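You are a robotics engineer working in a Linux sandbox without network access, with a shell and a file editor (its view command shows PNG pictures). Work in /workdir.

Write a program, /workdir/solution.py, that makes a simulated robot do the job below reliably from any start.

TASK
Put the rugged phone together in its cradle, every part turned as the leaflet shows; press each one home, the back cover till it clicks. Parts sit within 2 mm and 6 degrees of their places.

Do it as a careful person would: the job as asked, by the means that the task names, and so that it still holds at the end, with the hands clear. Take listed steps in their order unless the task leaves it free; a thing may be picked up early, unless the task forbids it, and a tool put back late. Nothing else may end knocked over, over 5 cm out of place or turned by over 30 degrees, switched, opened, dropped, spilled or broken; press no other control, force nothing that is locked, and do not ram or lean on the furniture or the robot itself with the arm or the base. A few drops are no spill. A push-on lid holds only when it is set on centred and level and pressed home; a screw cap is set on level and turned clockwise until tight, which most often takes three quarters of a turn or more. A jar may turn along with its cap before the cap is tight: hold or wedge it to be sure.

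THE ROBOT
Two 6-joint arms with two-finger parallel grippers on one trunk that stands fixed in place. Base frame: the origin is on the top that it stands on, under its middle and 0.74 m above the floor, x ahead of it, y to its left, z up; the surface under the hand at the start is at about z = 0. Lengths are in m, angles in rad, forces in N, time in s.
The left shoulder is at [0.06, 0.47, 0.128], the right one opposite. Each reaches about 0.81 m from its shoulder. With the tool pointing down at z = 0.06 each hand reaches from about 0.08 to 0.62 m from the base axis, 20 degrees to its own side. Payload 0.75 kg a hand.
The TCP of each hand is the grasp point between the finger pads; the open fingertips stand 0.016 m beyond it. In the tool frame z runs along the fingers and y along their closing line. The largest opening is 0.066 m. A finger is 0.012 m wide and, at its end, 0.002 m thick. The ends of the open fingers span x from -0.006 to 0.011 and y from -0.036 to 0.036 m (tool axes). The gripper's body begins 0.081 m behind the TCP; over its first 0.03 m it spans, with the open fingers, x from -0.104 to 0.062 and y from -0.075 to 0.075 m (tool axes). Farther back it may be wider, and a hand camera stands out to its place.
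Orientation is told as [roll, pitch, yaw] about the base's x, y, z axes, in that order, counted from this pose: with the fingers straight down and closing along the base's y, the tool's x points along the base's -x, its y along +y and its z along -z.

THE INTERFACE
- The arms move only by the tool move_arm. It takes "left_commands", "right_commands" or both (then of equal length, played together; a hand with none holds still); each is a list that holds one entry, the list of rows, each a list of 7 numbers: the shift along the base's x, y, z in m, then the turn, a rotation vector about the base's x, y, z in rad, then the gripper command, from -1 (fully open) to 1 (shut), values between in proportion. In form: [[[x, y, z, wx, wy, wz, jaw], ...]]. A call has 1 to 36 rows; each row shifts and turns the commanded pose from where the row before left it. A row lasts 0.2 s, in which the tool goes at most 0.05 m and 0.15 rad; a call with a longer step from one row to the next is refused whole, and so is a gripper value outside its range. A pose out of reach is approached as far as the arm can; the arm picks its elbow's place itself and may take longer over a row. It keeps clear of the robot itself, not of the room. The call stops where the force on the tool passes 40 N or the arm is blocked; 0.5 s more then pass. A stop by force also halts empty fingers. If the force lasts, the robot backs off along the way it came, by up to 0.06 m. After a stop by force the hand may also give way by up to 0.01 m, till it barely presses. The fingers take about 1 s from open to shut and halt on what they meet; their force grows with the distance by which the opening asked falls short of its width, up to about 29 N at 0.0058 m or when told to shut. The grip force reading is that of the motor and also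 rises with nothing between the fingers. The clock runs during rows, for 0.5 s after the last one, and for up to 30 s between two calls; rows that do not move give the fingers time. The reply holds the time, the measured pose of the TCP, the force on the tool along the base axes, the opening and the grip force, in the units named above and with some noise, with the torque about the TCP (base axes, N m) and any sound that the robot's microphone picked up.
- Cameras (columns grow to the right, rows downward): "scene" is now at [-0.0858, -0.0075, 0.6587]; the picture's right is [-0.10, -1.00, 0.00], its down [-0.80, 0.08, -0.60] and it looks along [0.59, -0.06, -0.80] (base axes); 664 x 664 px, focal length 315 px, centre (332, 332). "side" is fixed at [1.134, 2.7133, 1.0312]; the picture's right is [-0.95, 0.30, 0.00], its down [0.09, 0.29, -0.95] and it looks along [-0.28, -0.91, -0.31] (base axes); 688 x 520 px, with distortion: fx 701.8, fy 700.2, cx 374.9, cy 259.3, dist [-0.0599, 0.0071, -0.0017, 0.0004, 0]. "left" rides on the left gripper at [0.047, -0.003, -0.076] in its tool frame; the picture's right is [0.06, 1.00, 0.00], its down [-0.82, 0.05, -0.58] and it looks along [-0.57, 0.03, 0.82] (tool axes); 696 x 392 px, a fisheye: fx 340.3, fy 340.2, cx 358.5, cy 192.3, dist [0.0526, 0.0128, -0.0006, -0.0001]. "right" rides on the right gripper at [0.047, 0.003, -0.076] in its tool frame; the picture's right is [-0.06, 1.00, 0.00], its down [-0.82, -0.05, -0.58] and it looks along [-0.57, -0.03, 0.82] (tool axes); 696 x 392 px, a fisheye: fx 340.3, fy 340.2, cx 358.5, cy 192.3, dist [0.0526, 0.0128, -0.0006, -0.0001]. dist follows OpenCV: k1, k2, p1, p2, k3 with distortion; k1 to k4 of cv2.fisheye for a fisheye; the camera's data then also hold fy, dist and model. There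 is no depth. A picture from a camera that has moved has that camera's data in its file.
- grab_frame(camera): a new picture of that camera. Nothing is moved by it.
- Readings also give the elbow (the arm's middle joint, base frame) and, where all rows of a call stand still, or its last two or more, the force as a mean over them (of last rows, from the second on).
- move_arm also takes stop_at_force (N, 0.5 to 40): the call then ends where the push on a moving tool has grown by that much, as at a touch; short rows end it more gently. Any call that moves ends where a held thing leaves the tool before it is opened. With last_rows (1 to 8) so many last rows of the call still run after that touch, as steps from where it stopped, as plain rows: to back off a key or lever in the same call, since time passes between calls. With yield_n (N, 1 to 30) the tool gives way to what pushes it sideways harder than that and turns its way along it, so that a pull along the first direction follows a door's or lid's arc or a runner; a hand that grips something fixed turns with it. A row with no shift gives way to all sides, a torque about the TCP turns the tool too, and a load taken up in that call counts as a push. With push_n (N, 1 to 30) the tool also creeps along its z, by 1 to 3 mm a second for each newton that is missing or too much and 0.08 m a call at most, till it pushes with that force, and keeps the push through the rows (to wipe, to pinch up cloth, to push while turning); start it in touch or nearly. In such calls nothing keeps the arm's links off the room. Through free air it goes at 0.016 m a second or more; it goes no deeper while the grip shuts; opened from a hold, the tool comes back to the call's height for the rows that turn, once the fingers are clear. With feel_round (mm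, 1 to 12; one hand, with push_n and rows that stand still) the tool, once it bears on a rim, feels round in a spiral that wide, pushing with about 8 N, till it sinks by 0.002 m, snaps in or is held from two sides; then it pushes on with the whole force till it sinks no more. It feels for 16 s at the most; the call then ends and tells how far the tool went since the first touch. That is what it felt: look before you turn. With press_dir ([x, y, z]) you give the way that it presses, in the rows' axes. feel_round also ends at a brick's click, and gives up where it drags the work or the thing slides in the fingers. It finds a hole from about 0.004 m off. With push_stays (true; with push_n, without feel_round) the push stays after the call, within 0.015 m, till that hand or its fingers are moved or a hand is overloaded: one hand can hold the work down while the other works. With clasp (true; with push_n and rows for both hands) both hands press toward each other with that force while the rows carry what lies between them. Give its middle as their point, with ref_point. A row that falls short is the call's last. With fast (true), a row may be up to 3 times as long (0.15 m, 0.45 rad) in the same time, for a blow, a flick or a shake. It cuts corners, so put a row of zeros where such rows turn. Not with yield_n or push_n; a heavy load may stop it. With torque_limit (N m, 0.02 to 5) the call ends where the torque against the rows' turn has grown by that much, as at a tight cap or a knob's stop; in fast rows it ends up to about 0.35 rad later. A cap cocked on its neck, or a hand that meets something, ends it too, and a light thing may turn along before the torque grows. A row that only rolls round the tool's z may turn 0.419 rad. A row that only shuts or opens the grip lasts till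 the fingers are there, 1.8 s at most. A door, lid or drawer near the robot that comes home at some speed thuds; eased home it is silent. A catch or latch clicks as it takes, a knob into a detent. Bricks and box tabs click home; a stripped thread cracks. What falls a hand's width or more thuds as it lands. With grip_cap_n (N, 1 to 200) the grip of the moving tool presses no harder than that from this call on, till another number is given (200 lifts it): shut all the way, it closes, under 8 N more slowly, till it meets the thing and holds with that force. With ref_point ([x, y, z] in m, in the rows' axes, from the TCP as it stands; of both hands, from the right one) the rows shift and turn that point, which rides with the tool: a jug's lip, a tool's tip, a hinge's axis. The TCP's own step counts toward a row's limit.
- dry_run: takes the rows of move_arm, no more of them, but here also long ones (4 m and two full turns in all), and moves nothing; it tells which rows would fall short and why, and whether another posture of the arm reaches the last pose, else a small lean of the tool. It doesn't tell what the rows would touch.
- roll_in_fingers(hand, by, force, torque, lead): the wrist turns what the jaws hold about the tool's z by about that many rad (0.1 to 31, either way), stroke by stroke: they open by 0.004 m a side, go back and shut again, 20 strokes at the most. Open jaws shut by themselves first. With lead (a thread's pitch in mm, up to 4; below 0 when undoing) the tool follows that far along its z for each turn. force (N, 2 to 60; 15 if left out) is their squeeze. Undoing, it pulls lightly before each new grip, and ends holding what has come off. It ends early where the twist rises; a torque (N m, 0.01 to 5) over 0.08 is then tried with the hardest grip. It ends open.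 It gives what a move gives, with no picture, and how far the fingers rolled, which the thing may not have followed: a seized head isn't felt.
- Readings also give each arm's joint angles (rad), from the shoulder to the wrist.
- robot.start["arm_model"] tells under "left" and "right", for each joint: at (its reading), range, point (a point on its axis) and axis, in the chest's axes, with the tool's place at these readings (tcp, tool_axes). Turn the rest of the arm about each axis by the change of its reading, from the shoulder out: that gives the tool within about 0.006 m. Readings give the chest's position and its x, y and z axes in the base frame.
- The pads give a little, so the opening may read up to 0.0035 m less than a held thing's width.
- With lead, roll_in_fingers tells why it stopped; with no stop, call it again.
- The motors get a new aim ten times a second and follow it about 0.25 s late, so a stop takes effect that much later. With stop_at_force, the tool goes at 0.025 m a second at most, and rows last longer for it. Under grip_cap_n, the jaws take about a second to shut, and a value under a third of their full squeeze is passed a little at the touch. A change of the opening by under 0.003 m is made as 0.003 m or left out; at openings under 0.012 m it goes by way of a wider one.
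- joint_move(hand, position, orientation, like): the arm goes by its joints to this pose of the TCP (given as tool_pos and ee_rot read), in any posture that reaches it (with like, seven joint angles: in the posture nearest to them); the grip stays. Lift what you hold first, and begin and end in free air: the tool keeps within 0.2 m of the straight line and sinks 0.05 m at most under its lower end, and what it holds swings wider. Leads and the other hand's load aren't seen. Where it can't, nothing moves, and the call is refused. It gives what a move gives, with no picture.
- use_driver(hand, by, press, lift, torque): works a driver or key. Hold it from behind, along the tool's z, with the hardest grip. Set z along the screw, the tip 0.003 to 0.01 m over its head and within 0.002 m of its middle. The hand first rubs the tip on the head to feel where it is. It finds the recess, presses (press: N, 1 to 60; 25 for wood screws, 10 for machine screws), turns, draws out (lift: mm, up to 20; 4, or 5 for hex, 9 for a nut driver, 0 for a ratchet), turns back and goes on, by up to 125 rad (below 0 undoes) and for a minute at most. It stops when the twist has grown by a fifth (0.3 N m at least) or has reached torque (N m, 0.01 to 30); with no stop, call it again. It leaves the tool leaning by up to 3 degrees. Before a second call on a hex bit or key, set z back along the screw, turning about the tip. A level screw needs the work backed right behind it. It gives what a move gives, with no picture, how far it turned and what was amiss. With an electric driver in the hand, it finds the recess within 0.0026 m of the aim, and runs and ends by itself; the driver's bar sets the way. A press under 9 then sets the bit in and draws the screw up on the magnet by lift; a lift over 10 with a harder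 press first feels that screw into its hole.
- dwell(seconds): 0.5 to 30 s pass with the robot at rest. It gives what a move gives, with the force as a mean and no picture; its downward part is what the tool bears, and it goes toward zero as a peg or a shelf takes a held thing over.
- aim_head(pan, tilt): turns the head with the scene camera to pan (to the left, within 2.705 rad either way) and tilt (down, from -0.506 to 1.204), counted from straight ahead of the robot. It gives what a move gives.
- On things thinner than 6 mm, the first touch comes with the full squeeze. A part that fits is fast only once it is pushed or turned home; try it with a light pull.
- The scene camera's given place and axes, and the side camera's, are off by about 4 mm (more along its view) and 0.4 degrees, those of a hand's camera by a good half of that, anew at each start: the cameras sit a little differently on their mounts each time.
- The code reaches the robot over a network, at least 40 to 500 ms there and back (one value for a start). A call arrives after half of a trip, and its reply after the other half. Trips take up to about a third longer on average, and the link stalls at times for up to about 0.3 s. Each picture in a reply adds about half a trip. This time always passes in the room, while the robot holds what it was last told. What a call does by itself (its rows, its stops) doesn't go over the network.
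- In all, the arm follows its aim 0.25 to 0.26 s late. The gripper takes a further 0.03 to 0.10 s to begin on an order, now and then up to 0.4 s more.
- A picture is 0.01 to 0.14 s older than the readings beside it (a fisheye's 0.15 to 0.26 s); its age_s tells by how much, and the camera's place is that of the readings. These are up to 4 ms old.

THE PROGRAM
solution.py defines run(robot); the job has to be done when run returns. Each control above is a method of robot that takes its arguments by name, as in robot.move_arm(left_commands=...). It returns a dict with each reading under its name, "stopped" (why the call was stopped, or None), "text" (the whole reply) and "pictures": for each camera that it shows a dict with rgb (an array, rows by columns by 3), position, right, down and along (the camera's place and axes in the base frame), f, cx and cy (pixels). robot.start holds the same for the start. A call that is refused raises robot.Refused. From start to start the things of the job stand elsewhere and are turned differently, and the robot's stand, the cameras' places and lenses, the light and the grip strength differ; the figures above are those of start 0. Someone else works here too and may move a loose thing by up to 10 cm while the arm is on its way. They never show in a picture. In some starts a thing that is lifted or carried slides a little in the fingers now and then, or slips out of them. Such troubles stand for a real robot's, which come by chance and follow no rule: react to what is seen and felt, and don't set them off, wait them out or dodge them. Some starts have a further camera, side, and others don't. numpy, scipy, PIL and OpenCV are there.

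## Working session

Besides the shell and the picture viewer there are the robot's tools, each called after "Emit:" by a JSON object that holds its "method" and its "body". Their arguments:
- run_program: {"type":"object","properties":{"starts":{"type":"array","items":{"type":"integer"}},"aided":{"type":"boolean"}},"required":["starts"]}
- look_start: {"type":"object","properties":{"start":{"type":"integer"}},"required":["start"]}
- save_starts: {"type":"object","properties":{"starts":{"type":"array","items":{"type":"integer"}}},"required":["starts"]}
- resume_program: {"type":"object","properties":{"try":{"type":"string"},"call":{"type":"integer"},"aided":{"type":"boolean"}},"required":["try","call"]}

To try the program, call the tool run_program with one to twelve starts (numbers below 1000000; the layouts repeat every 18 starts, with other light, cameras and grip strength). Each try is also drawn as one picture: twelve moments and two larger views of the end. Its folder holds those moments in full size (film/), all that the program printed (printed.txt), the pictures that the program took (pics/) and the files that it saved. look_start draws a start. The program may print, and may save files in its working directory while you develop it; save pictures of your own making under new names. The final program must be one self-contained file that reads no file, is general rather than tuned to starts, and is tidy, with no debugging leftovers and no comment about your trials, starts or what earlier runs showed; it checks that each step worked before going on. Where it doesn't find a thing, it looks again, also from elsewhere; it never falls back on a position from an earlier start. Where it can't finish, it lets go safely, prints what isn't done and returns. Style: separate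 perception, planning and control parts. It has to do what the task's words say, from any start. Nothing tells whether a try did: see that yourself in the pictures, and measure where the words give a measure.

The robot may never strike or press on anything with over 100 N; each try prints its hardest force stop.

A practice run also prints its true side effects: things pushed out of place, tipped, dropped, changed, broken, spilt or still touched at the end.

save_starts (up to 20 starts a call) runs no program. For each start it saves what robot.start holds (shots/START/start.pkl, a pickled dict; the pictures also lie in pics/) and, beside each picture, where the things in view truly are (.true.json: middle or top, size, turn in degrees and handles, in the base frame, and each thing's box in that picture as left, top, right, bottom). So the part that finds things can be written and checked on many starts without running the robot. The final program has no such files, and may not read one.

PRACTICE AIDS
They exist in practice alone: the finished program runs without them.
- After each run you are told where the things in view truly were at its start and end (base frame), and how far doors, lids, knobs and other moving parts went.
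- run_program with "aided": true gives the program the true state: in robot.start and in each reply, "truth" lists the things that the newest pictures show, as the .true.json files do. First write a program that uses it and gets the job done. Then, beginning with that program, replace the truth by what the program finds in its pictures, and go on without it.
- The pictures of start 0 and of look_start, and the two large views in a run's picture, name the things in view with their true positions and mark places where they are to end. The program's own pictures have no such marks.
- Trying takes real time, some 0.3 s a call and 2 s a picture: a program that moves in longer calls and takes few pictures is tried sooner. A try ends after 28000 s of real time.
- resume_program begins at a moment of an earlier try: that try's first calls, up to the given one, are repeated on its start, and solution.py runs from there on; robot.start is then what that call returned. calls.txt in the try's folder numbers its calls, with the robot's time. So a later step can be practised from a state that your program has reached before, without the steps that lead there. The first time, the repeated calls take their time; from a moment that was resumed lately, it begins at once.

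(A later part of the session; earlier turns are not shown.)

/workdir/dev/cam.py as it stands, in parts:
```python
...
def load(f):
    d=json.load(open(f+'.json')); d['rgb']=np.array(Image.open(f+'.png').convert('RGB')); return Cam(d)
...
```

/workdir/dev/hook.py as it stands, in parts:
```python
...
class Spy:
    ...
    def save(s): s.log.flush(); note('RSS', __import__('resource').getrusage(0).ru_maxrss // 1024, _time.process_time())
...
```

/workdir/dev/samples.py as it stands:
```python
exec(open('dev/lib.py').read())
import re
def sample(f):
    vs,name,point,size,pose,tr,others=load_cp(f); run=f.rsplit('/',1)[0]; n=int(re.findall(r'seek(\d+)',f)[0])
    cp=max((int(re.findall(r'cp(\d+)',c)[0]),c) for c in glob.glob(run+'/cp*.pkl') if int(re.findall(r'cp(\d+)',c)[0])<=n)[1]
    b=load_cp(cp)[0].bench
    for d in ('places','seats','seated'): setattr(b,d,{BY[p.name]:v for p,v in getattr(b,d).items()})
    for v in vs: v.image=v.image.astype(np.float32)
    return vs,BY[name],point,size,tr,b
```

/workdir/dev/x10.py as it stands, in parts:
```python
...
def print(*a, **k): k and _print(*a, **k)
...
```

View /tmp/chk.png

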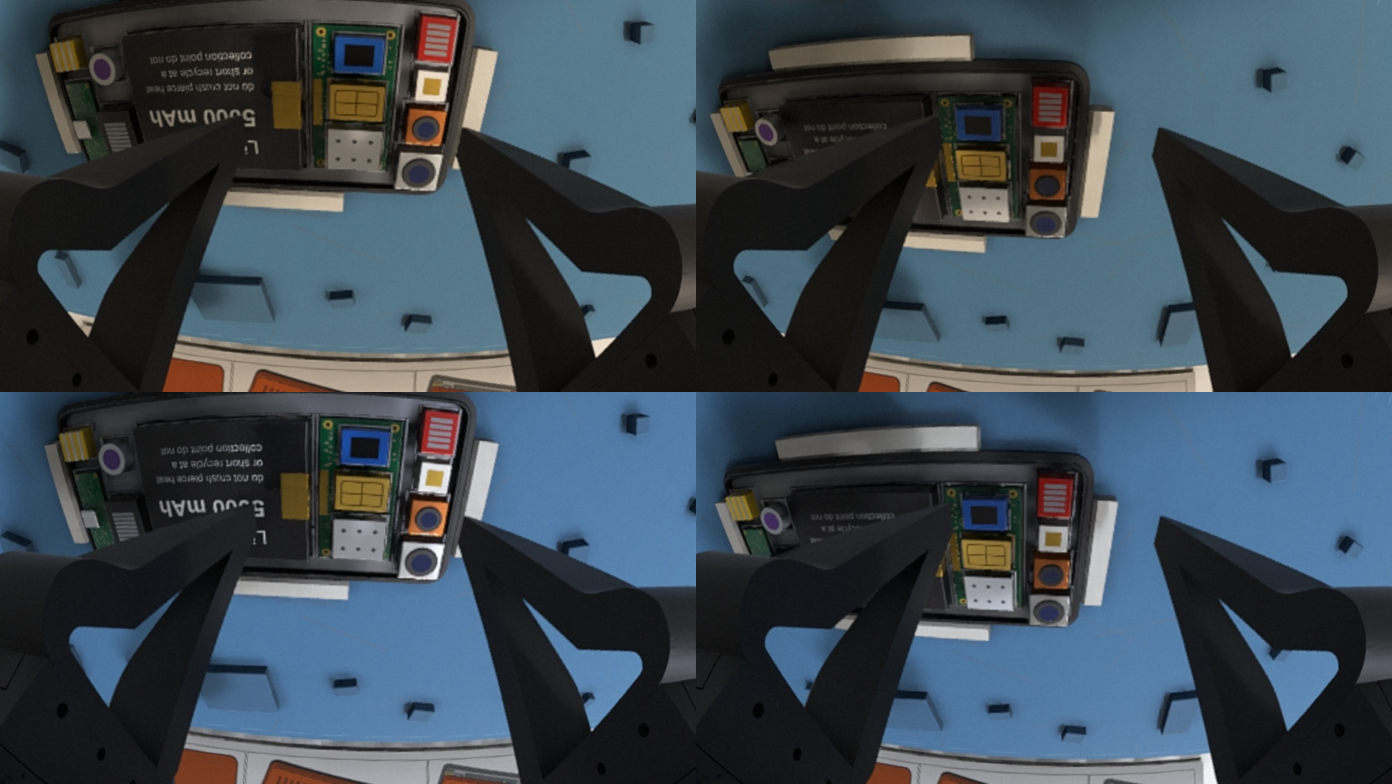

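Emit:
{"method": "run_program", "body": {"starts": [206,207,208,209,210,211]}}

```text
start 206: the program ran to its end; ended at 2203 s after 1239 calls; force stops 0; side effects: none; picture: runs/034_start206/film.png
truly, at the start (base frame, m): phone main board middle [0.43, 0.185, 0.02], turned -82.0 degrees; earpiece middle [0.295, 0.245, 0.021], turned -15.0 degrees; earphone socket middle [0.27, -0.14, 0.021], turned -76.0 degrees; loudspeaker middle [0.34, -0.13, 0.021], turned -20.0 degrees; coin motor middle [0.43, -0.075, 0.021], turned -90.0 degrees; rugged battery middle [0.44, -0.005, 0.021], turned -85.0 degrees; shield can middle [0.455, 0.115, 0.02], turned -100.0 degrees; card reader middle [0.43, 0.065, 0.02], turned -78.0 degrees; storage module middle [0.45, 0.245, 0.02], turned -10.0 degrees; main camera middle [0.33, 0.17, 0.022], turned -75.0 degrees; wide camera middle [0.37, 0.235, 0.022], turned -102.0 degrees; front camera middle [0.265, 0.18, 0.021], turned -70.0 degrees; charging board middle [0.435, -0.135, 0.021], turned -100.0 degrees; back cover middle [0.284, -0.284, 0.02], turned -97.0 degrees; phone frame middle [0.31, 0.02, 0.014], turned -90.0 degrees; phone work board middle [0.355, 0.02, 0.009], turned -90.0 degrees
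truly, at the end (base frame, m): phone main board middle [0.31, 0.066, 0.017], turned -90.0 degrees; earpiece middle [0.284, 0.093, 0.018], turned -90.0 degrees; earphone socket middle [0.287, -0.053, 0.018], turned -90.0 degrees; loudspeaker middle [0.326, -0.034, 0.018], turned -90.0 degrees; coin motor middle [0.294, -0.034, 0.018], turned -92.0 degrees; rugged battery middle [0.31, 0.013, 0.018], turned -90.0 degrees; shield can middle [0.327, 0.067, 0.021], turned -90.0 degrees; card reader middle [0.308, 0.067, 0.021], turned -90.0 degrees; storage module middle [0.291, 0.067, 0.021], turned -90.0 degrees; wide camera middle [0.316, 0.093, 0.019], turned -90.0 degrees; front camera middle [0.3, 0.093, 0.018], turned -90.0 degrees; charging board middle [0.32, -0.053, 0.018], turned -90.0 degrees; back cover middle [0.31, 0.021, 0.026], turned -90.0 degrees; yellow small plug middle [0.256, 0.401, 0.009], turned 90.0 degrees; blue flat plug middle [0.263, 0.439, 0.009], turned 90.0 degrees; yellow lead middle [0.397, 0.401, 0.007]
The phone is together: every part is home and the back cover has clicked.

start 207: the program ran to its end; ended at 1358 s after 954 calls; force stops 0; side effects: none; picture: runs/034_start207/film.png
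truly, at the start (base frame, m): phone main board middle [0.38, 0.185, 0.02], turned -82.0 degrees; earpiece middle [0.245, 0.245, 0.021], turned -15.0 degrees; earphone socket middle [0.22, -0.14, 0.021], turned -76.0 degrees; loudspeaker middle [0.29, -0.13, 0.021], turned -20.0 degrees; coin motor middle [0.38, -0.075, 0.021], turned -90.0 degrees; rugged battery middle [0.39, -0.005, 0.021], turned -85.0 degrees; shield can middle [0.405, 0.115, 0.02], turned -100.0 degrees; card reader middle [0.38, 0.065, 0.02], turned -78.0 degrees; storage module middle [0.4, 0.245, 0.02], turned -10.0 degrees; main camera middle [0.28, 0.17, 0.022], turned -75.0 degrees; wide camera middle [0.32, 0.235, 0.022], turned -102.0 degrees; front camera middle [0.215, 0.18, 0.021], turned -70.0 degrees; charging board middle [0.385, -0.135, 0.021], turned -100.0 degrees; back cover middle [0.202, -0.26, 0.02], turned -130.0 degrees; phone work board middle [0.305, 0.02, 0.009], turned -90.0 degrees; phone frame middle [0.26, 0.02, 0.014], turned -90.0 degrees
truly, at the end (base frame, m): phone main board middle [0.26, 0.065, 0.017], turned -90.0 degrees; earpiece middle [0.233, 0.092, 0.018], turned -90.0 degrees; earphone socket middle [0.236, -0.053, 0.018], turned -90.0 degrees; loudspeaker middle [0.276, -0.034, 0.018], turned -90.0 degrees; coin motor middle [0.243, -0.034, 0.018], turned -89.0 degrees; rugged battery middle [0.26, 0.013, 0.018], turned -90.0 degrees; shield can middle [0.277, 0.067, 0.021], turned -90.0 degrees; card reader middle [0.258, 0.067, 0.021], turned -90.0 degrees; storage module middle [0.241, 0.067, 0.021], turned -90.0 degrees; main camera middle [0.285, 0.093, 0.019], turned -90.0 degrees; wide camera middle [0.266, 0.092, 0.019], turned -89.0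 degrees; front camera middle [0.25, 0.092, 0.018], turned -90.0 degrees; charging board middle [0.27, -0.053, 0.019], turned -90.0 degrees; back cover middle [0.26, 0.02, 0.026], turned -89.0 degrees; yellow small plug middle [0.206, 0.401, 0.009], turned 90.0 degrees; blue flat plug middle [0.213, 0.439, 0.009], turned 90.0 degrees
The phone is together: every part is home and the back cover has clicked.

start 208: the program ran to its end; ended at 1701 s after 1069 calls; force stops 0; side effects: none; picture: runs/034_start208/film.png
truly, at the start (base frame, m): phone main board middle [0.43, 0.185, 0.02], turned -82.0 degrees; earpiece middle [0.295, 0.245, 0.021], turned -15.0 degrees; earphone socket middle [0.27, -0.14, 0.021], turned -76.0 degrees; loudspeaker middle [0.34, -0.13, 0.021], turned -20.0 degrees; coin motor middle [0.43, -0.075, 0.021], turned -90.0 degrees; rugged battery middle [0.44, -0.005, 0.021], turned -85.0 degrees; shield can middle [0.455, 0.115, 0.02], turned -100.0 degrees; card reader middle [0.43, 0.065, 0.02], turned -78.0 degrees; storage module middle [0.45, 0.245, 0.02], turned -10.0 degrees; main camera middle [0.33, 0.17, 0.022], turned -75.0 degrees; wide camera middle [0.37, 0.235, 0.022], turned -102.0 degrees; front camera middle [0.265, 0.18, 0.021], turned -70.0 degrees; charging board middle [0.435, -0.135, 0.021], turned -100.0 degrees; back cover middle [0.298, -0.293, 0.02], turned 99.0 degrees; phone frame middle [0.31, 0.02, 0.014], turned -90.0 degrees; phone work board middle [0.355, 0.02, 0.009], turned -90.0 degrees
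truly, at the end (base frame, m): phone main board middle [0.31, 0.066, 0.017], turned -90.0 degrees; earpiece middle [0.284, 0.092, 0.018], turned -90.0 degrees; earphone socket middle [0.287, -0.053, 0.018], turned -90.0 degrees; loudspeaker middle [0.326, -0.034, 0.018], turned -90.0 degrees; coin motor middle [0.294, -0.034, 0.018], turned -90.0 degrees; rugged battery middle [0.31, 0.013, 0.018], turned -90.0 degrees; shield can middle [0.327, 0.067, 0.021], turned -90.0 degrees; card reader middle [0.308, 0.067, 0.021], turned -89.0 degrees; storage module middle [0.291, 0.067, 0.021], turned -90.0 degrees; main camera middle [0.335, 0.093, 0.019], turned -89.0 degrees; wide camera middle [0.316, 0.093, 0.019], turned -90.0 degrees; front camera middle [0.3, 0.092, 0.018], turned -90.0 degrees; charging board middle [0.32, -0.053, 0.018], turned -90.0 degrees; back cover middle [0.31, 0.021, 0.026], turned -90.0 degrees; yellow small plug middle [0.256, 0.401, 0.009], turned 90.0 degrees; blue flat plug middle [0.263, 0.439, 0.009], turned 90.0 degrees
The phone is together: every part is home and the back cover has clicked.

start 209: the program ran to its end; ended at 1692 s after 1094 calls; force stops 0; side effects: none; picture: runs/034_start209/film.png
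truly, at the start (base frame, m): phone main board middle [0.43, 0.185, 0.02], turned -82.0 degrees; earpiece middle [0.295, 0.245, 0.021], turned -15.0 degrees; earphone socket middle [0.27, -0.14, 0.021], turned -76.0 degrees; loudspeaker middle [0.34, -0.13, 0.021], turned -20.0 degrees; coin motor middle [0.43, -0.075, 0.021], turned -90.0 degrees; rugged battery middle [0.44, -0.005, 0.021], turned -85.0 degrees; shield can middle [0.455, 0.115, 0.02], turned -100.0 degrees; card reader middle [0.43, 0.065, 0.02], turned -78.0 degrees; storage module middle [0.45, 0.245, 0.02], turned -10.0 degrees; main camera middle [0.33, 0.17, 0.022], turned -75.0 degrees; wide camera middle [0.37, 0.235, 0.022], turned -102.0 degrees; front camera middle [0.265, 0.18, 0.021], turned -70.0 degrees; charging board middle [0.435, -0.135, 0.021], turned -100.0 degrees; back cover middle [0.336, -0.219, 0.02], turned 10.0 degrees; phone frame middle [0.31, 0.02, 0.014], turned -90.0 degrees; phone work board middle [0.355, 0.02, 0.009], turned -90.0 degrees
truly, at the end (base frame, m): phone main board middle [0.31, 0.065, 0.017], turned -91.0 degrees; earpiece middle [0.284, 0.093, 0.018], turned -91.0 degrees; earphone socket middle [0.286, -0.052, 0.018], turned -91.0 degrees; loudspeaker middle [0.325, -0.034, 0.018], turned -91.0 degrees; coin motor middle [0.293, -0.034, 0.018], turned -91.0 degrees; rugged battery middle [0.31, 0.013, 0.018], turned -91.0 degrees; shield can middle [0.327, 0.067, 0.021], turned -91.0 degrees; card reader middle [0.308, 0.067, 0.021], turned -91.0 degrees; storage module middle [0.291, 0.067, 0.021], turned -90.0 degrees; main camera middle [0.336, 0.092, 0.019], turned -91.0 degrees; wide camera middle [0.317, 0.092, 0.019], turned -90.0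 degrees; front camera middle [0.301, 0.093, 0.018], turned -91.0 degrees; charging board middle [0.319, -0.053, 0.018], turned -90.0 degrees; back cover middle [0.31, 0.021, 0.026], turned -91.0 degrees; yellow small plug middle [0.256, 0.401, 0.009], turned 90.0 degrees; blue flat plug middle [0.263, 0.439, 0.009], turned 90.0 degrees
Setback with the battery: the fingers did not get to it.
The phone is together: every part is home and the back cover has clicked.

start 210: the program ran to its end; ended at 1662 s after 952 calls; force stops 0; side effects: none; picture: runs/034_start210/film.png
truly, at the start (base frame, m): phone main board middle [0.38, 0.185, 0.02], turned -82.0 degrees; earpiece middle [0.245, 0.245, 0.021], turned -15.0 degrees; earphone socket middle [0.22, -0.14, 0.021], turned -76.0 degrees; loudspeaker middle [0.29, -0.13, 0.021], turned -20.0 degrees; coin motor middle [0.38, -0.075, 0.021], turned -90.0 degrees; rugged battery middle [0.39, -0.005, 0.021], turned -85.0 degrees; shield can middle [0.405, 0.115, 0.02], turned -100.0 degrees; card reader middle [0.38, 0.065, 0.02], turned -78.0 degrees; storage module middle [0.4, 0.245, 0.02], turned -10.0 degrees; main camera middle [0.28, 0.17, 0.022], turned -75.0 degrees; wide camera middle [0.32, 0.235, 0.022], turned -102.0 degrees; front camera middle [0.215, 0.18, 0.021], turned -70.0 degrees; charging board middle [0.385, -0.135, 0.021], turned -100.0 degrees; back cover middle [0.236, -0.269, 0.02], turned -115.0 degrees; phone work board middle [0.305, 0.02, 0.009], turned -90.0 degrees; phone frame middle [0.26, 0.02, 0.014], turned -90.0 degrees
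truly, at the end (base frame, m): phone main board middle [0.26, 0.065, 0.017], turned -90.0 degrees; earpiece middle [0.234, 0.092, 0.018], turned -90.0 degrees; earphone socket middle [0.237, -0.053, 0.018], turned -90.0 degrees; loudspeaker middle [0.276, -0.034, 0.018], turned -90.0 degrees; coin motor middle [0.244, -0.034, 0.018], turned -90.0 degrees; rugged battery middle [0.26, 0.013, 0.018], turned -90.0 degrees; shield can middle [0.277, 0.067, 0.021], turned -89.0 degrees; card reader middle [0.258, 0.067, 0.021], turned -89.0 degrees; storage module middle [0.241, 0.067, 0.021], turned -90.0 degrees; wide camera middle [0.266, 0.092, 0.019], turned -90.0 degrees; front camera middle [0.25, 0.092, 0.018], turned -90.0 degrees; charging board middle [0.271, -0.053, 0.018], turned -90.0 degrees; back cover middle [0.26, 0.02, 0.026], turned -90.0 degrees; yellow small plug middle [0.206, 0.401, 0.009], turned 90.0 degrees; blue flat plug middle [0.213, 0.439, 0.009], turned 90.0 degrees; yellow lead middle [0.347, 0.401, 0.007]
The phone is together: every part is home and the back cover has clicked.

start 211: the program ran to its end; ended at 1502 s after 953 calls; force stops 0; side effects: none; picture: runs/034_start211/film.png
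truly, at the start (base frame, m): phone main board middle [0.38, 0.185, 0.02], turned -82.0 degrees; earpiece middle [0.245, 0.245, 0.021], turned -15.0 degrees; earphone socket middle [0.22, -0.14, 0.021], turned -76.0 degrees; loudspeaker middle [0.29, -0.13, 0.021], turned -20.0 degrees; coin motor middle [0.38, -0.075, 0.021], turned -90.0 degrees; rugged battery middle [0.39, -0.005, 0.021], turned -85.0 degrees; shield can middle [0.405, 0.115, 0.02], turned -100.0 degrees; card reader middle [0.38, 0.065, 0.02], turned -78.0 degrees; storage module middle [0.4, 0.245, 0.02], turned -10.0 degrees; main camera middle [0.28, 0.17, 0.022], turned -75.0 degrees; wide camera middle [0.32, 0.235, 0.022], turned -102.0 degrees; front camera middle [0.215, 0.18, 0.021], turned -70.0 degrees; charging board middle [0.385, -0.135, 0.021], turned -100.0 degrees; back cover middle [0.195, -0.25, 0.02], turned 153.0 degrees; phone work board middle [0.305, 0.02, 0.009], turned -90.0 degrees; phone frame middle [0.26, 0.02, 0.014], turned -90.0 degrees
truly, at the end (base frame, m): phone main board middle [0.259, 0.064, 0.017], turned -90.0 degrees; earpiece middle [0.233, 0.091, 0.018], turned -90.0 degrees; earphone socket middle [0.236, -0.054, 0.018], turned -90.0 degrees; loudspeaker middle [0.276, -0.035, 0.018], turned -89.0 degrees; coin motor middle [0.243, -0.035, 0.018], turned -90.0 degrees; rugged battery middle [0.26, 0.012, 0.018], turned -90.0 degrees; shield can middle [0.276, 0.066, 0.021], turned -90.0 degrees; card reader middle [0.257, 0.066, 0.021], turned -90.0 degrees; storage module middle [0.24, 0.066, 0.021], turned -89.0 degrees; wide camera middle [0.265, 0.092, 0.019], turned -90.0 degrees; front camera middle [0.249, 0.092, 0.018], turned -89.0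 degrees; charging board middle [0.27, -0.054, 0.018], turned -89.0 degrees; back cover middle [0.26, 0.02, 0.026], turned -90.0 degrees; yellow small plug middle [0.206, 0.401, 0.009], turned 90.0 degrees; blue flat plug middle [0.213, 0.439, 0.009], turned 90.0 degrees; yellow lead middle [0.347, 0.401, 0.007]
The phone is together: every part is home and the back cover has clicked.
```

```bash
cd /workdir && python3 - <<'E'
from PIL import Image
import glob,os
def pics(d):
    return sorted(glob.glob(d+'/pics/*.png'),key=lambda f:int(os.path.basename(f).split('_')[0]))
W=Image.new('RGB',(696*2,392*2+300))
for k,s in enumerate((206,210,211)):
    L=[f for f in pics(f'runs/034_start{s}') if f.endswith('left.png')]
    print(L[-4:])
    W.paste(Image.open(L[-2]),((k%2)*696,(k//2)*392))
dirs=sorted(glob.glob('runs/03[34]_start*'))
for k,d in enumerate(dirs):
    f=sorted(glob.glob(d+'/film/*.png'))[-1]
    im=Image.open(f); w,h=im.size
    W.paste(im.crop((int(w*.2),int(h*.33),int(w*.75),int(h*.66))).resize((232,140)),((k%6)*232,784+(k//6)*150))
W.save('/tmp/chk.png')
E
cat runs/034_start206/printed.txt | head -5 | cut -c1-300
```

```text
['runs/034_start206/pics/1222_left.png', 'runs/034_start206/pics/1225_left.png', 'runs/034_start206/pics/1227_left.png', 'runs/034_start206/pics/1244_left.png']
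['runs/034_start210/pics/927_left.png', 'runs/034_start210/pics/929_left.png', 'runs/034_start210/pics/931_left.png', 'runs/034_start210/pics/949_left.png']
['runs/034_start211/pics/536_left.png', 'runs/034_start211/pics/936_left.png', 'runs/034_start211/pics/938_left.png', 'runs/034_start211/pics/956_left.png']
The phone is together: every part is home and the back cover has clicked.
```

View /tmp/chk.png

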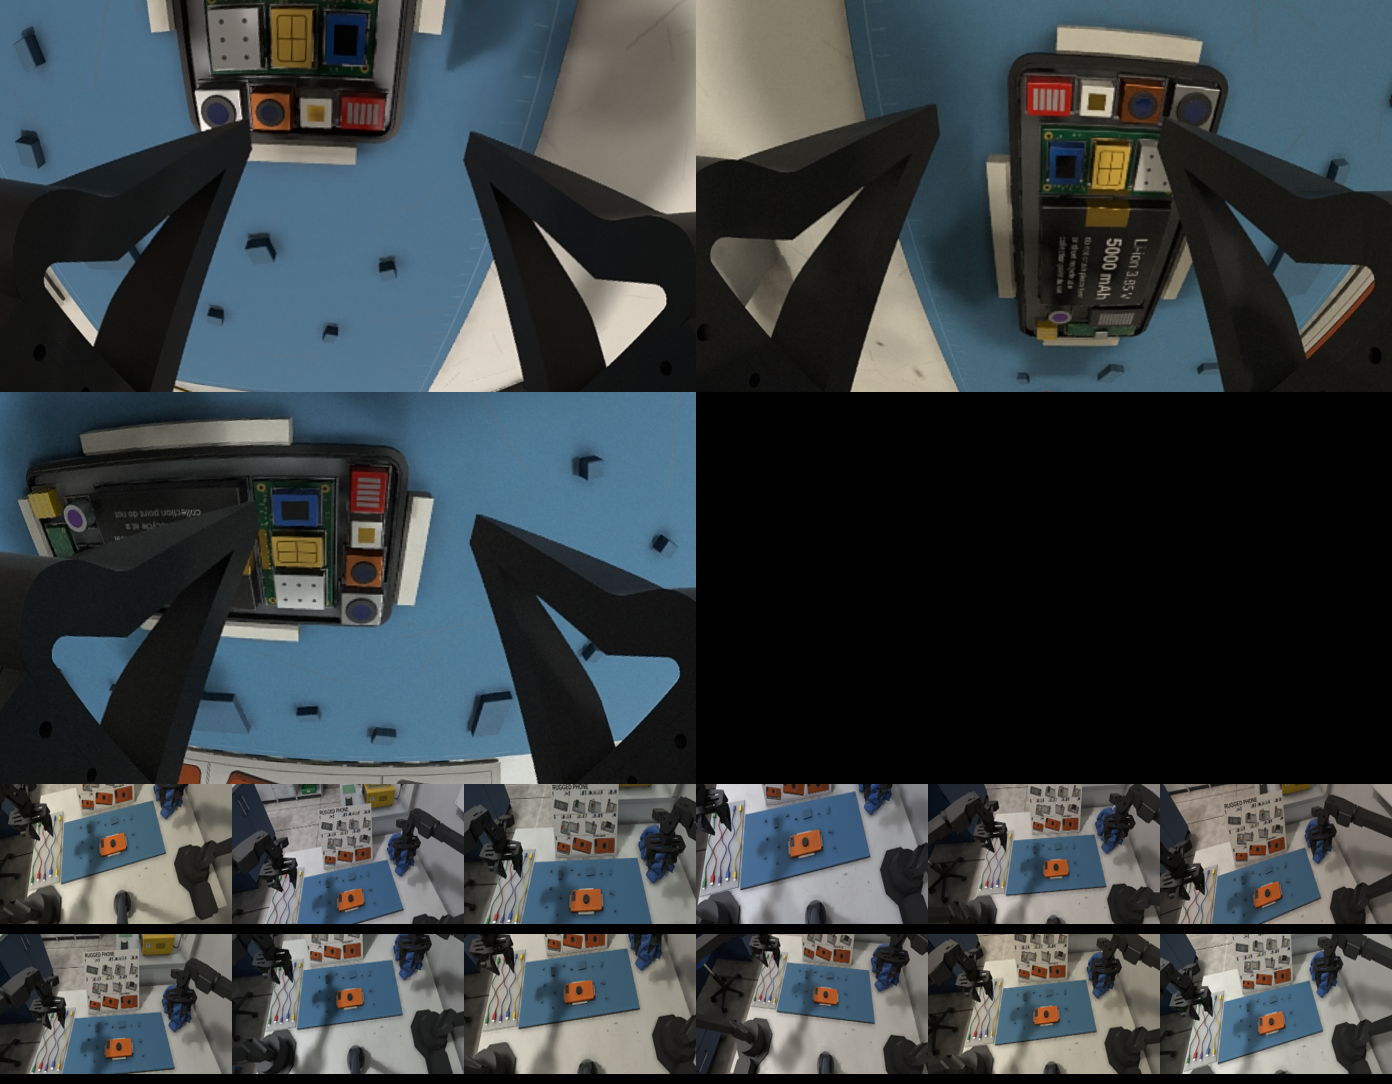

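Emit:
{"method": "run_program", "body": {"starts": [212,213,214,215,216,217]}}

```text
start 212: the program ran to its end; ended at 1586 s after 1025 calls; force stops 0; side effects: none; picture: runs/035_start212/film.png
truly, at the start (base frame, m): phone main board middle [0.38, 0.185, 0.02], turned -82.0 degrees; earpiece middle [0.245, 0.245, 0.021], turned -15.0 degrees; earphone socket middle [0.22, -0.14, 0.021], turned -76.0 degrees; loudspeaker middle [0.29, -0.13, 0.021], turned -20.0 degrees; coin motor middle [0.38, -0.075, 0.021], turned -90.0 degrees; rugged battery middle [0.39, -0.005, 0.021], turned -85.0 degrees; shield can middle [0.405, 0.115, 0.02], turned -100.0 degrees; card reader middle [0.38, 0.065, 0.02], turned -78.0 degrees; storage module middle [0.4, 0.245, 0.02], turned -10.0 degrees; main camera middle [0.28, 0.17, 0.022], turned -75.0 degrees; wide camera middle [0.32, 0.235, 0.022], turned -102.0 degrees; front camera middle [0.215, 0.18, 0.021], turned -70.0 degrees; charging board middle [0.385, -0.135, 0.021], turned -100.0 degrees; back cover middle [0.303, -0.284, 0.02], turned -8.0 degrees; phone work board middle [0.305, 0.02, 0.009], turned -90.0 degrees; phone frame middle [0.26, 0.02, 0.014], turned -90.0 degrees
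truly, at the end (base frame, m): phone main board middle [0.26, 0.065, 0.017], turned -90.0 degrees; earpiece middle [0.234, 0.092, 0.018], turned -90.0 degrees; earphone socket middle [0.237, -0.053, 0.018], turned -90.0 degrees; loudspeaker middle [0.277, -0.034, 0.018], turned -90.0 degrees; coin motor middle [0.244, -0.034, 0.018], turned -90.0 degrees; rugged battery middle [0.26, 0.013, 0.018], turned -90.0 degrees; shield can middle [0.277, 0.067, 0.021], turned -90.0 degrees; card reader middle [0.258, 0.067, 0.021], turned -90.0 degrees; storage module middle [0.241, 0.067, 0.021], turned -91.0 degrees; main camera middle [0.285, 0.093, 0.019], turned -90.0 degrees; wide camera middle [0.266, 0.092, 0.019], turned -90.0 degrees; front camera middle [0.25, 0.092, 0.018], turned -90.0 degrees; charging board middle [0.271, -0.053, 0.018], turned -90.0 degrees; back cover middle [0.26, 0.02, 0.026], turned -89.0 degrees; yellow small plug middle [0.206, 0.401, 0.009], turned 90.0 degrees; blue flat plug middle [0.213, 0.439, 0.009], turned 90.0 degrees
Setback with the shield can: the left arm was stopped: stopped in row 3 (left hand): the held thing left the tool; the commanded pose is now the measured one.
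The phone is together: every part is home and the back cover has clicked.

start 213: the program ran to its end; ended at 1708 s after 1061 calls; force stops 0; side effects: none; picture: runs/035_start213/film.png
truly, at the start (base frame, m): phone main board middle [0.43, 0.185, 0.02], turned -82.0 degrees; earpiece middle [0.295, 0.245, 0.021], turned -15.0 degrees; earphone socket middle [0.27, -0.14, 0.021], turned -76.0 degrees; loudspeaker middle [0.34, -0.13, 0.021], turned -20.0 degrees; coin motor middle [0.43, -0.075, 0.021], turned -90.0 degrees; rugged battery middle [0.44, -0.005, 0.021], turned -85.0 degrees; shield can middle [0.455, 0.115, 0.02], turned -100.0 degrees; card reader middle [0.43, 0.065, 0.02], turned -78.0 degrees; storage module middle [0.45, 0.245, 0.02], turned -10.0 degrees; main camera middle [0.33, 0.17, 0.022], turned -75.0 degrees; wide camera middle [0.37, 0.235, 0.022], turned -102.0 degrees; front camera middle [0.265, 0.18, 0.021], turned -70.0 degrees; charging board middle [0.435, -0.135, 0.021], turned -100.0 degrees; back cover middle [0.269, -0.228, 0.02], turned 171.0 degrees; phone frame middle [0.31, 0.02, 0.014], turned -90.0 degrees; phone work board middle [0.355, 0.02, 0.009], turned -90.0 degrees
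truly, at the end (base frame, m): phone main board middle [0.309, 0.065, 0.017], turned -90.0 degrees; earpiece middle [0.283, 0.092, 0.018], turned -90.0 degrees; earphone socket middle [0.287, -0.053, 0.018], turned -90.0 degrees; loudspeaker middle [0.326, -0.034, 0.018], turned -90.0 degrees; coin motor middle [0.294, -0.034, 0.018], turned -90.0 degrees; rugged battery middle [0.31, 0.013, 0.018], turned -90.0 degrees; shield can middle [0.326, 0.067, 0.021], turned -90.0 degrees; card reader middle [0.307, 0.067, 0.021], turned -90.0 degrees; storage module middle [0.29, 0.067, 0.021], turned -89.0 degrees; main camera middle [0.335, 0.093, 0.019], turned -89.0 degrees; wide camera middle [0.316, 0.092, 0.019], turned -90.0 degrees; front camera middle [0.3, 0.092, 0.018], turned -90.0 degrees; charging board middle [0.32, -0.053, 0.018], turned -90.0 degrees; back cover middle [0.31, 0.02, 0.026], turned -90.0 degrees; yellow small plug middle [0.256, 0.401, 0.009], turned 90.0 degrees; blue flat plug middle [0.263, 0.439, 0.009], turned 90.0 degrees
Setback with the back cover: it sits askew in the fingers.
The phone is together: every part is home and the back cover has clicked.

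start 214: the program ran to its end; ended at 1452 s after 817 calls; force stops 0; side effects: none; picture: runs/035_start214/film.png
truly, at the start (base frame, m): phone main board middle [0.43, 0.185, 0.02], turned -82.0 degrees; earpiece middle [0.295, 0.245, 0.021], turned -15.0 degrees; earphone socket middle [0.27, -0.14, 0.021], turned -76.0 degrees; loudspeaker middle [0.34, -0.13, 0.021], turned -20.0 degrees; coin motor middle [0.43, -0.075, 0.021], turned -90.0 degrees; rugged battery middle [0.44, -0.005, 0.021], turned -85.0 degrees; shield can middle [0.455, 0.115, 0.02], turned -100.0 degrees; card reader middle [0.43, 0.065, 0.02], turned -78.0 degrees; storage module middle [0.45, 0.245, 0.02], turned -10.0 degrees; main camera middle [0.33, 0.17, 0.022], turned -75.0 degrees; wide camera middle [0.37, 0.235, 0.022], turned -102.0 degrees; front camera middle [0.265, 0.18, 0.021], turned -70.0 degrees; charging board middle [0.435, -0.135, 0.021], turned -100.0 degrees; back cover middle [0.37, -0.235, 0.02], turned 0.0 degrees; phone frame middle [0.31, 0.02, 0.014], turned -90.0 degrees; phone work board middle [0.355, 0.02, 0.009], turned -90.0 degrees
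truly, at the end (base frame, m): phone main board middle [0.31, 0.065, 0.017], turned -90.0 degrees; earpiece middle [0.284, 0.092, 0.018], turned -90.0 degrees; earphone socket middle [0.286, -0.053, 0.018], turned -90.0 degrees; loudspeaker middle [0.34, -0.13, 0.021], turned -20.0 degrees; coin motor middle [0.422, -0.054, 0.014], turned 102.0 degrees; rugged battery middle [0.44, -0.005, 0.021], turned -85.0 degrees; shield can middle [0.327, 0.066, 0.021], turned -90.0 degrees; card reader middle [0.308, 0.067, 0.021], turned -91.0 degrees; storage module middle [0.291, 0.067, 0.021], turned -90.0 degrees; main camera middle [0.335, 0.092, 0.019], turned -91.0 degrees; wide camera middle [0.316, 0.092, 0.019], turned -91.0 degrees; front camera middle [0.3, 0.092, 0.018], turned -91.0 degrees; charging board middle [0.319, -0.053, 0.018], turned -90.0 degrees; back cover middle [0.37, -0.235, 0.02], turned 0.0 degrees; yellow small plug middle [0.256, 0.401, 0.009], turned 90.0 degrees; blue flat plug middle [0.264, 0.439, 0.009], turned 90.0 degrees
Setback with the coin motor: the right arm was stopped: stopped in row 8 (right hand): the held thing left the tool; the commanded pose is now the measured one.
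Setback with the coin motor: it does not show where it was.
Setback with the coin motor: it does not show where it was.
Setback with the coin motor: it does not show where it was.
Setback with the coin motor: it does not show where it was.
Setback with the coin motor: it does not show where it was.
Stopping because the coin motor could not be put in. Not put in: coin motor, loudspeaker, battery, back cover.

start 215: the program ran to its end; ended at 1488 s after 983 calls; force stops 0; side effects: none; picture: runs/035_start215/film.png
truly, at the start (base frame, m): phone main board middle [0.38, 0.185, 0.02], turned -82.0 degrees; earpiece middle [0.245, 0.245, 0.021], turned -15.0 degrees; earphone socket middle [0.22, -0.14, 0.021], turned -76.0 degrees; loudspeaker middle [0.29, -0.13, 0.021], turned -20.0 degrees; coin motor middle [0.38, -0.075, 0.021], turned -90.0 degrees; rugged battery middle [0.39, -0.005, 0.021], turned -85.0 degrees; shield can middle [0.405, 0.115, 0.02], turned -100.0 degrees; card reader middle [0.38, 0.065, 0.02], turned -78.0 degrees; storage module middle [0.4, 0.245, 0.02], turned -10.0 degrees; main camera middle [0.28, 0.17, 0.022], turned -75.0 degrees; wide camera middle [0.32, 0.235, 0.022], turned -102.0 degrees; front camera middle [0.215, 0.18, 0.021], turned -70.0 degrees; charging board middle [0.385, -0.135, 0.021], turned -100.0 degrees; back cover middle [0.235, -0.213, 0.02], turned -174.0 degrees; phone work board middle [0.305, 0.02, 0.009], turned -90.0 degrees; phone frame middle [0.26, 0.02, 0.014], turned -90.0 degrees
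truly, at the end (base frame, m): phone main board middle [0.259, 0.065, 0.017], turned -90.0 degrees; earpiece middle [0.233, 0.092, 0.018], turned -90.0 degrees; earphone socket middle [0.236, -0.053, 0.018], turned -90.0 degrees; loudspeaker middle [0.276, -0.034, 0.018], turned -90.0 degrees; coin motor middle [0.243, -0.034, 0.018], turned -90.0 degrees; rugged battery middle [0.259, 0.013, 0.018], turned -90.0 degrees; shield can middle [0.276, 0.067, 0.021], turned -90.0 degrees; card reader middle [0.257, 0.067, 0.021], turned -90.0 degrees; storage module middle [0.24, 0.067, 0.021], turned -90.0 degrees; wide camera middle [0.265, 0.093, 0.019], turned -90.0 degrees; front camera middle [0.249, 0.093, 0.018], turned -90.0 degrees; charging board middle [0.27, -0.053, 0.018], turned -90.0 degrees; back cover middle [0.26, 0.021, 0.026], turned -90.0 degrees; yellow small plug middle [0.206, 0.401, 0.009], turned 90.0 degrees; blue flat plug middle [0.213, 0.439, 0.009], turned 90.0 degrees; yellow lead middle [0.347, 0.401, 0.007]
The phone is together: every part is home and the back cover has clicked.

start 216: the program ran to its end; ended at 1659 s after 999 calls; force stops 0; side effects: none; picture: runs/035_start216/film.png
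truly, at the start (base frame, m): phone main board middle [0.43, 0.185, 0.02], turned -82.0 degrees; earpiece middle [0.295, 0.245, 0.021], turned -15.0 degrees; earphone socket middle [0.27, -0.14, 0.021], turned -76.0 degrees; loudspeaker middle [0.34, -0.13, 0.021], turned -20.0 degrees; coin motor middle [0.43, -0.075, 0.021], turned -90.0 degrees; rugged battery middle [0.44, -0.005, 0.021], turned -85.0 degrees; shield can middle [0.455, 0.115, 0.02], turned -100.0 degrees; card reader middle [0.43, 0.065, 0.02], turned -78.0 degrees; storage module middle [0.45, 0.245, 0.02], turned -10.0 degrees; main camera middle [0.33, 0.17, 0.022], turned -75.0 degrees; wide camera middle [0.37, 0.235, 0.022], turned -102.0 degrees; front camera middle [0.265, 0.18, 0.021], turned -70.0 degrees; charging board middle [0.435, -0.135, 0.021], turned -100.0 degrees; back cover middle [0.332, -0.258, 0.02], turned -179.0 degrees; phone frame middle [0.31, 0.02, 0.014], turned -90.0 degrees; phone work board middle [0.355, 0.02, 0.009], turned -90.0 degrees
truly, at the end (base frame, m): phone main board middle [0.31, 0.066, 0.017], turned -90.0 degrees; earpiece middle [0.285, 0.093, 0.018], turned -91.0 degrees; earphone socket middle [0.286, -0.053, 0.018], turned -90.0 degrees; loudspeaker middle [0.326, -0.034, 0.018], turned -90.0 degrees; coin motor middle [0.294, -0.034, 0.018], turned -89.0 degrees; rugged battery middle [0.31, 0.013, 0.018], turned -90.0 degrees; shield can middle [0.327, 0.067, 0.021], turned -90.0 degrees; card reader middle [0.308, 0.067, 0.021], turned -90.0 degrees; storage module middle [0.291, 0.067, 0.021], turned -90.0 degrees; wide camera middle [0.316, 0.093, 0.019], turned -90.0 degrees; front camera middle [0.3, 0.093, 0.018], turned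 -91.0 degrees; charging board middle [0.32, -0.053, 0.018], turned -90.0 degrees; back cover middle [0.31, 0.021, 0.026], turned -90.0 degrees; yellow small plug middle [0.256, 0.401, 0.009], turned 90.0 degrees; blue flat plug middle [0.263, 0.439, 0.009], turned 90.0 degrees; yellow lead middle [0.397, 0.401, 0.007]
The phone is together: every part is home and the back cover has clicked.

start 217: the program ran to its end; ended at 1486 s after 1015 calls; force stops 0; side effects: none; picture: runs/035_start217/film.png
truly, at the start (base frame, m): phone main board middle [0.38, 0.185, 0.02], turned -82.0 degrees; earpiece middle [0.245, 0.245, 0.021], turned -15.0 degrees; earphone socket middle [0.22, -0.14, 0.021], turned -76.0 degrees; loudspeaker middle [0.29, -0.13, 0.021], turned -20.0 degrees; coin motor middle [0.38, -0.075, 0.021], turned -90.0 degrees; rugged battery middle [0.39, -0.005, 0.021], turned -85.0 degrees; shield can middle [0.405, 0.115, 0.02], turned -100.0 degrees; card reader middle [0.38, 0.065, 0.02], turned -78.0 degrees; storage module middle [0.4, 0.245, 0.02], turned -10.0 degrees; main camera middle [0.28, 0.17, 0.022], turned -75.0 degrees; wide camera middle [0.32, 0.235, 0.022], turned -102.0 degrees; front camera middle [0.215, 0.18, 0.021], turned -70.0 degrees; charging board middle [0.385, -0.135, 0.021], turned -100.0 degrees; back cover middle [0.205, -0.264, 0.02], turned -130.0 degrees; phone work board middle [0.305, 0.02, 0.009], turned -90.0 degrees; phone frame middle [0.26, 0.02, 0.014], turned -90.0 degrees
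truly, at the end (base frame, m): phone main board middle [0.26, 0.065, 0.017], turned -90.0 degrees; earpiece middle [0.234, 0.092, 0.018], turned -90.0 degrees; earphone socket middle [0.237, -0.053, 0.018], turned -90.0 degrees; loudspeaker middle [0.276, -0.034, 0.018], turned -90.0 degrees; coin motor middle [0.244, -0.034, 0.018], turned -91.0 degrees; rugged battery middle [0.26, 0.013, 0.018], turned -90.0 degrees; shield can middle [0.277, 0.067, 0.021], turned -90.0 degrees; card reader middle [0.258, 0.067, 0.021], turned -89.0 degrees; storage module middle [0.241, 0.066, 0.021], turned -90.0 degrees; wide camera middle [0.266, 0.092, 0.019], turned -90.0 degrees; front camera middle [0.25, 0.092, 0.018], turned -90.0 degrees; charging board middle [0.27, -0.053, 0.018], turned -90.0 degrees; back cover middle [0.26, 0.02, 0.026], turned -90.0 degrees; yellow small plug middle [0.206, 0.401, 0.009], turned 90.0 degrees; blue flat plug middle [0.213, 0.439, 0.009], turned 90.0 degrees; yellow lead middle [0.347, 0.401, 0.007]
The phone is together: every part is home and the back cover has clicked.
```

```bash
cd /workdir && python3 - <<'E'
from PIL import Image, ImageDraw
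import glob,os
def pics(d):
    return sorted(glob.glob(d+'/pics/*.png'),key=lambda f:int(os.path.basename(f).split('_')[0]))
L=pics('runs/035_start214')
print([os.path.basename(f) for f in L[-40:]])
sel=L[-12:]
W=Image.new('RGB',(522*3,294*4))
for k,f in enumerate(sel):
    im=Image.open(f).resize((522,294)); ImageDraw.Draw(im).text((5,5),os.path.basename(f),fill='yellow')
    W.paste(im,((k%3)*522,(k//3)*294))
W.save('/tmp/chk.png')
E
grep -n -v move_arm runs/035_start214/calls.txt | tail -40 | cut -c1-100 | tr '\n' ';'
```

```text
['612_right.png', '622_right.png', '631_right.png', '639_right.png', '657_right.png', '672_right.png', '674_right.png', '680_right.png', '691_right.png', '694_right.png', '704_right.png', '724_right.png', '749_right.png', '763_right.png', '770_right.png', '786_right.png', '789_right.png', '791_right.png', '794_right.png', '796_right.png', '798_right.png', '801_right.png', '809_right.png', '811_right.png', '813_right.png', '816_right.png', '822_right.png', '829_right.png', '832_right.png', '834_right.png', '837_right.png', '844_right.png', '846_right.png', '848_right.png', '852_right.png', '859_right.png', '861_right.png', '863_right.png', '866_right.png', '872_right.png']
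562:562 905.8 s grab_frame;571:571 917.9 s grab_frame;580:580 930.4 s grab_frame;588:588 941.0 s grab_frame;605:605 963.7 s grab_frame;620:620 988.3 s grab_frame;622:622 994.5 s grab_frame;628:628 1002.4 s grab_frame;638:638 1015.3 s grab_frame;641:641 1020.6 s grab_frame;651:651 1033.6 s grab_frame;671:671 1064.3 s grab_frame;695:695 1118.2 s grab_frame;708:708 1140.3 s grab_frame;715:715 1149.1 s grab_frame;731:731 1181.1 s grab_frame;733:733 1188.0 s grab_frame;735:735 1194.6 s grab_frame;738:738 1215.0 s grab_frame;740:740 1222.0 s grab_frame;742:742 1228.6 s grab_frame;745:745 1244.6 s grab_frame;752:752 1255.6 s grab_frame;754:754 1262.5 s grab_frame;756:756 1269.1 s grab_frame;759:759 1290.3 s grab_frame;765:765 1298.0 s grab_frame;772:772 1309.7 s grab_frame;774:774 1316.5 s grab_frame;776:776 1323.3 s grab_frame;779:779 1342.8 s grab_frame;786:786 1354.2 s grab_frame;788:788 1361.0 s grab_frame;790:790 1367.6 s grab_frame;793:793 1388.8 s grab_frame;800:800 1398.8 s grab_frame;802:802 1405.7 s grab_frame;804:804 1412.3 s grab_frame;807:807 1432.5 s grab_frame;813:813 1440.2 s grab_frame;
```

View /tmp/chk.png

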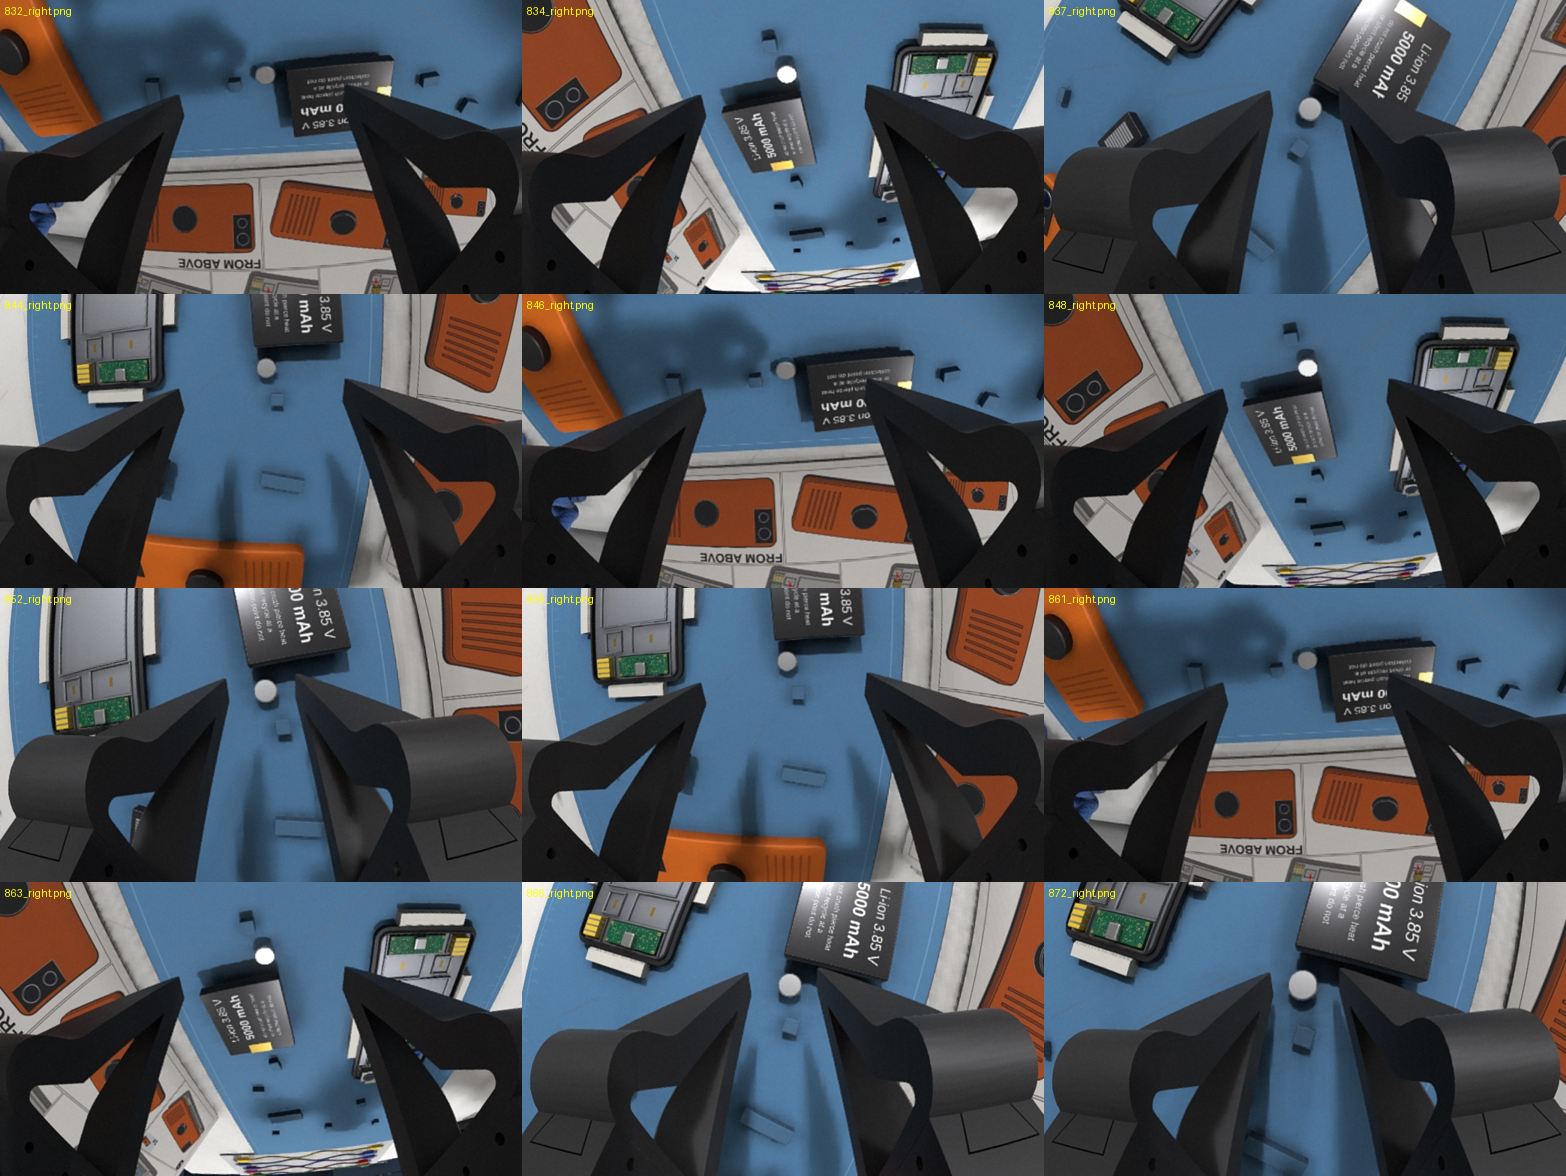

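```bash
cd /workdir && cat runs/035_start214/pics/844_right.json; cat dev/t_stray.sh; sed -n 1,80p dev/t_stray.py; python3 -c "
import json;d=json.load(open('dev/seeks.json'));print(len(d));print(d[0] if isinstance(d,list) else list(d.items())[0])"; ls dev
```

```text
{"position": [0.4276, -0.058, 0.1852], "right": [0.9994, -0.0131, -0.0304], "down": [-0.0057, -0.9725, 0.2326], "along": [-0.0326, -0.2323, -0.9721], "f": 340.3, "cx": 358.5, "cy": 192.3, "fy": 340.2, "dist": [0.0526, 0.0128, -0.0006, -0.0001], "model": "fisheye", "age_s": 0.2}cd /workdir; (OMP_NUM_THREADS=1 python3 dev/t_stray.py 0 $1 > /tmp/o0.txt 2>&1 & OMP_NUM_THREADS=1 python3 dev/t_stray.py 1 $1 > /tmp/o1.txt 2>&1; wait); cat /tmp/o0.txt /tmp/o1.txt | sort -k5,5 -k2,4 > /tmp/o.txt
exec(open('dev/samples.py').read())
F=json.load(open(sys.argv[2] if len(sys.argv)>2 else 'dev/seeks.json')); N=[]
note=lambda *a:N.append(a)
for f in F[int(sys.argv[1])::2]:
    vs,part,point,size,tr,b=sample(f); t=time.time()
    score,pose=find_stray(vs,b,part,point,size)
    c=apply(pose,part.middle); tl=np.degrees(np.arccos(pose[2,2])); d=np.linalg.norm(c[:2]-tr[0][:2,3])
    dy=np.degrees(wrapped(yaw_of(pose)-yaw_of(tr[0]),2*np.pi/part.symmetry)) if part.symmetry and tr[2]<50 else 0
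    print('OK ' if d<2.5 and abs(tl-tr[2])<(4.5 if tr[2]<50 else 9) and abs(dy)<4 else 'BAD',f[5:8],f[14:16],f[21:25],part.name.replace(' ','_')[:9],size,tr[2],'%.0fs a%.2f %.2f d%.1f t%.0f y%.0f'%(time.time()-t,N[-1][1],score,d,tl,dy),N[-1][2],flush=True)
116
runs/022_start13/seek0086.pkl
aims.pkl
aims.py
aims2.py
aims3.pkl
aims3.py
aims4.py
an10.py
an11.py
an12.py
an13.py
an14.py
an15.py
an16.py
an17.py
an18.py
an19.py
an20.py
an21.py
an22.py
an23.py
an3.py
an3.txt
an3b.py
an4.py
an8.py
an9.py
ba.pkl
ba.py
ba2.py
cal1.pkl
cal1.py
cal2.pkl
cal2.py
cal3.py
cam.py
collect.py
ctl.py
e1.py
e2.py
e3.py
e4.py
e5.py
ends.py
fing.pkl
fing.py
fing2.py
holds.pkl
holds.py
hook.py
inst.pkl
kin.py
lib.py
mont.py
parts0.py
plot.py
pm.py
pm2.py
rechecks.pkl
refine.py
samples.py
seeks.json
seeks2.json
seeks_all.json
seeks_neg.json
seeks_neg2.json
seeks_x.json
seekview.py
stray.py
sub.py
summ.py
t1.py
t2.py
t3.py
t4.py
t5.py
t6.py
t7.py
t8.py
t_feat.py
t_hold.py
t_recheck.py
t_stray.py
t_stray.sh
views0.pkl
views0.py
x1.py
x10.py
x11.py
x2.py
x3.py
x4.py
x5.py
x6.py
x7.py
x8.py
x9.py
xlib.py
zoom.py
```

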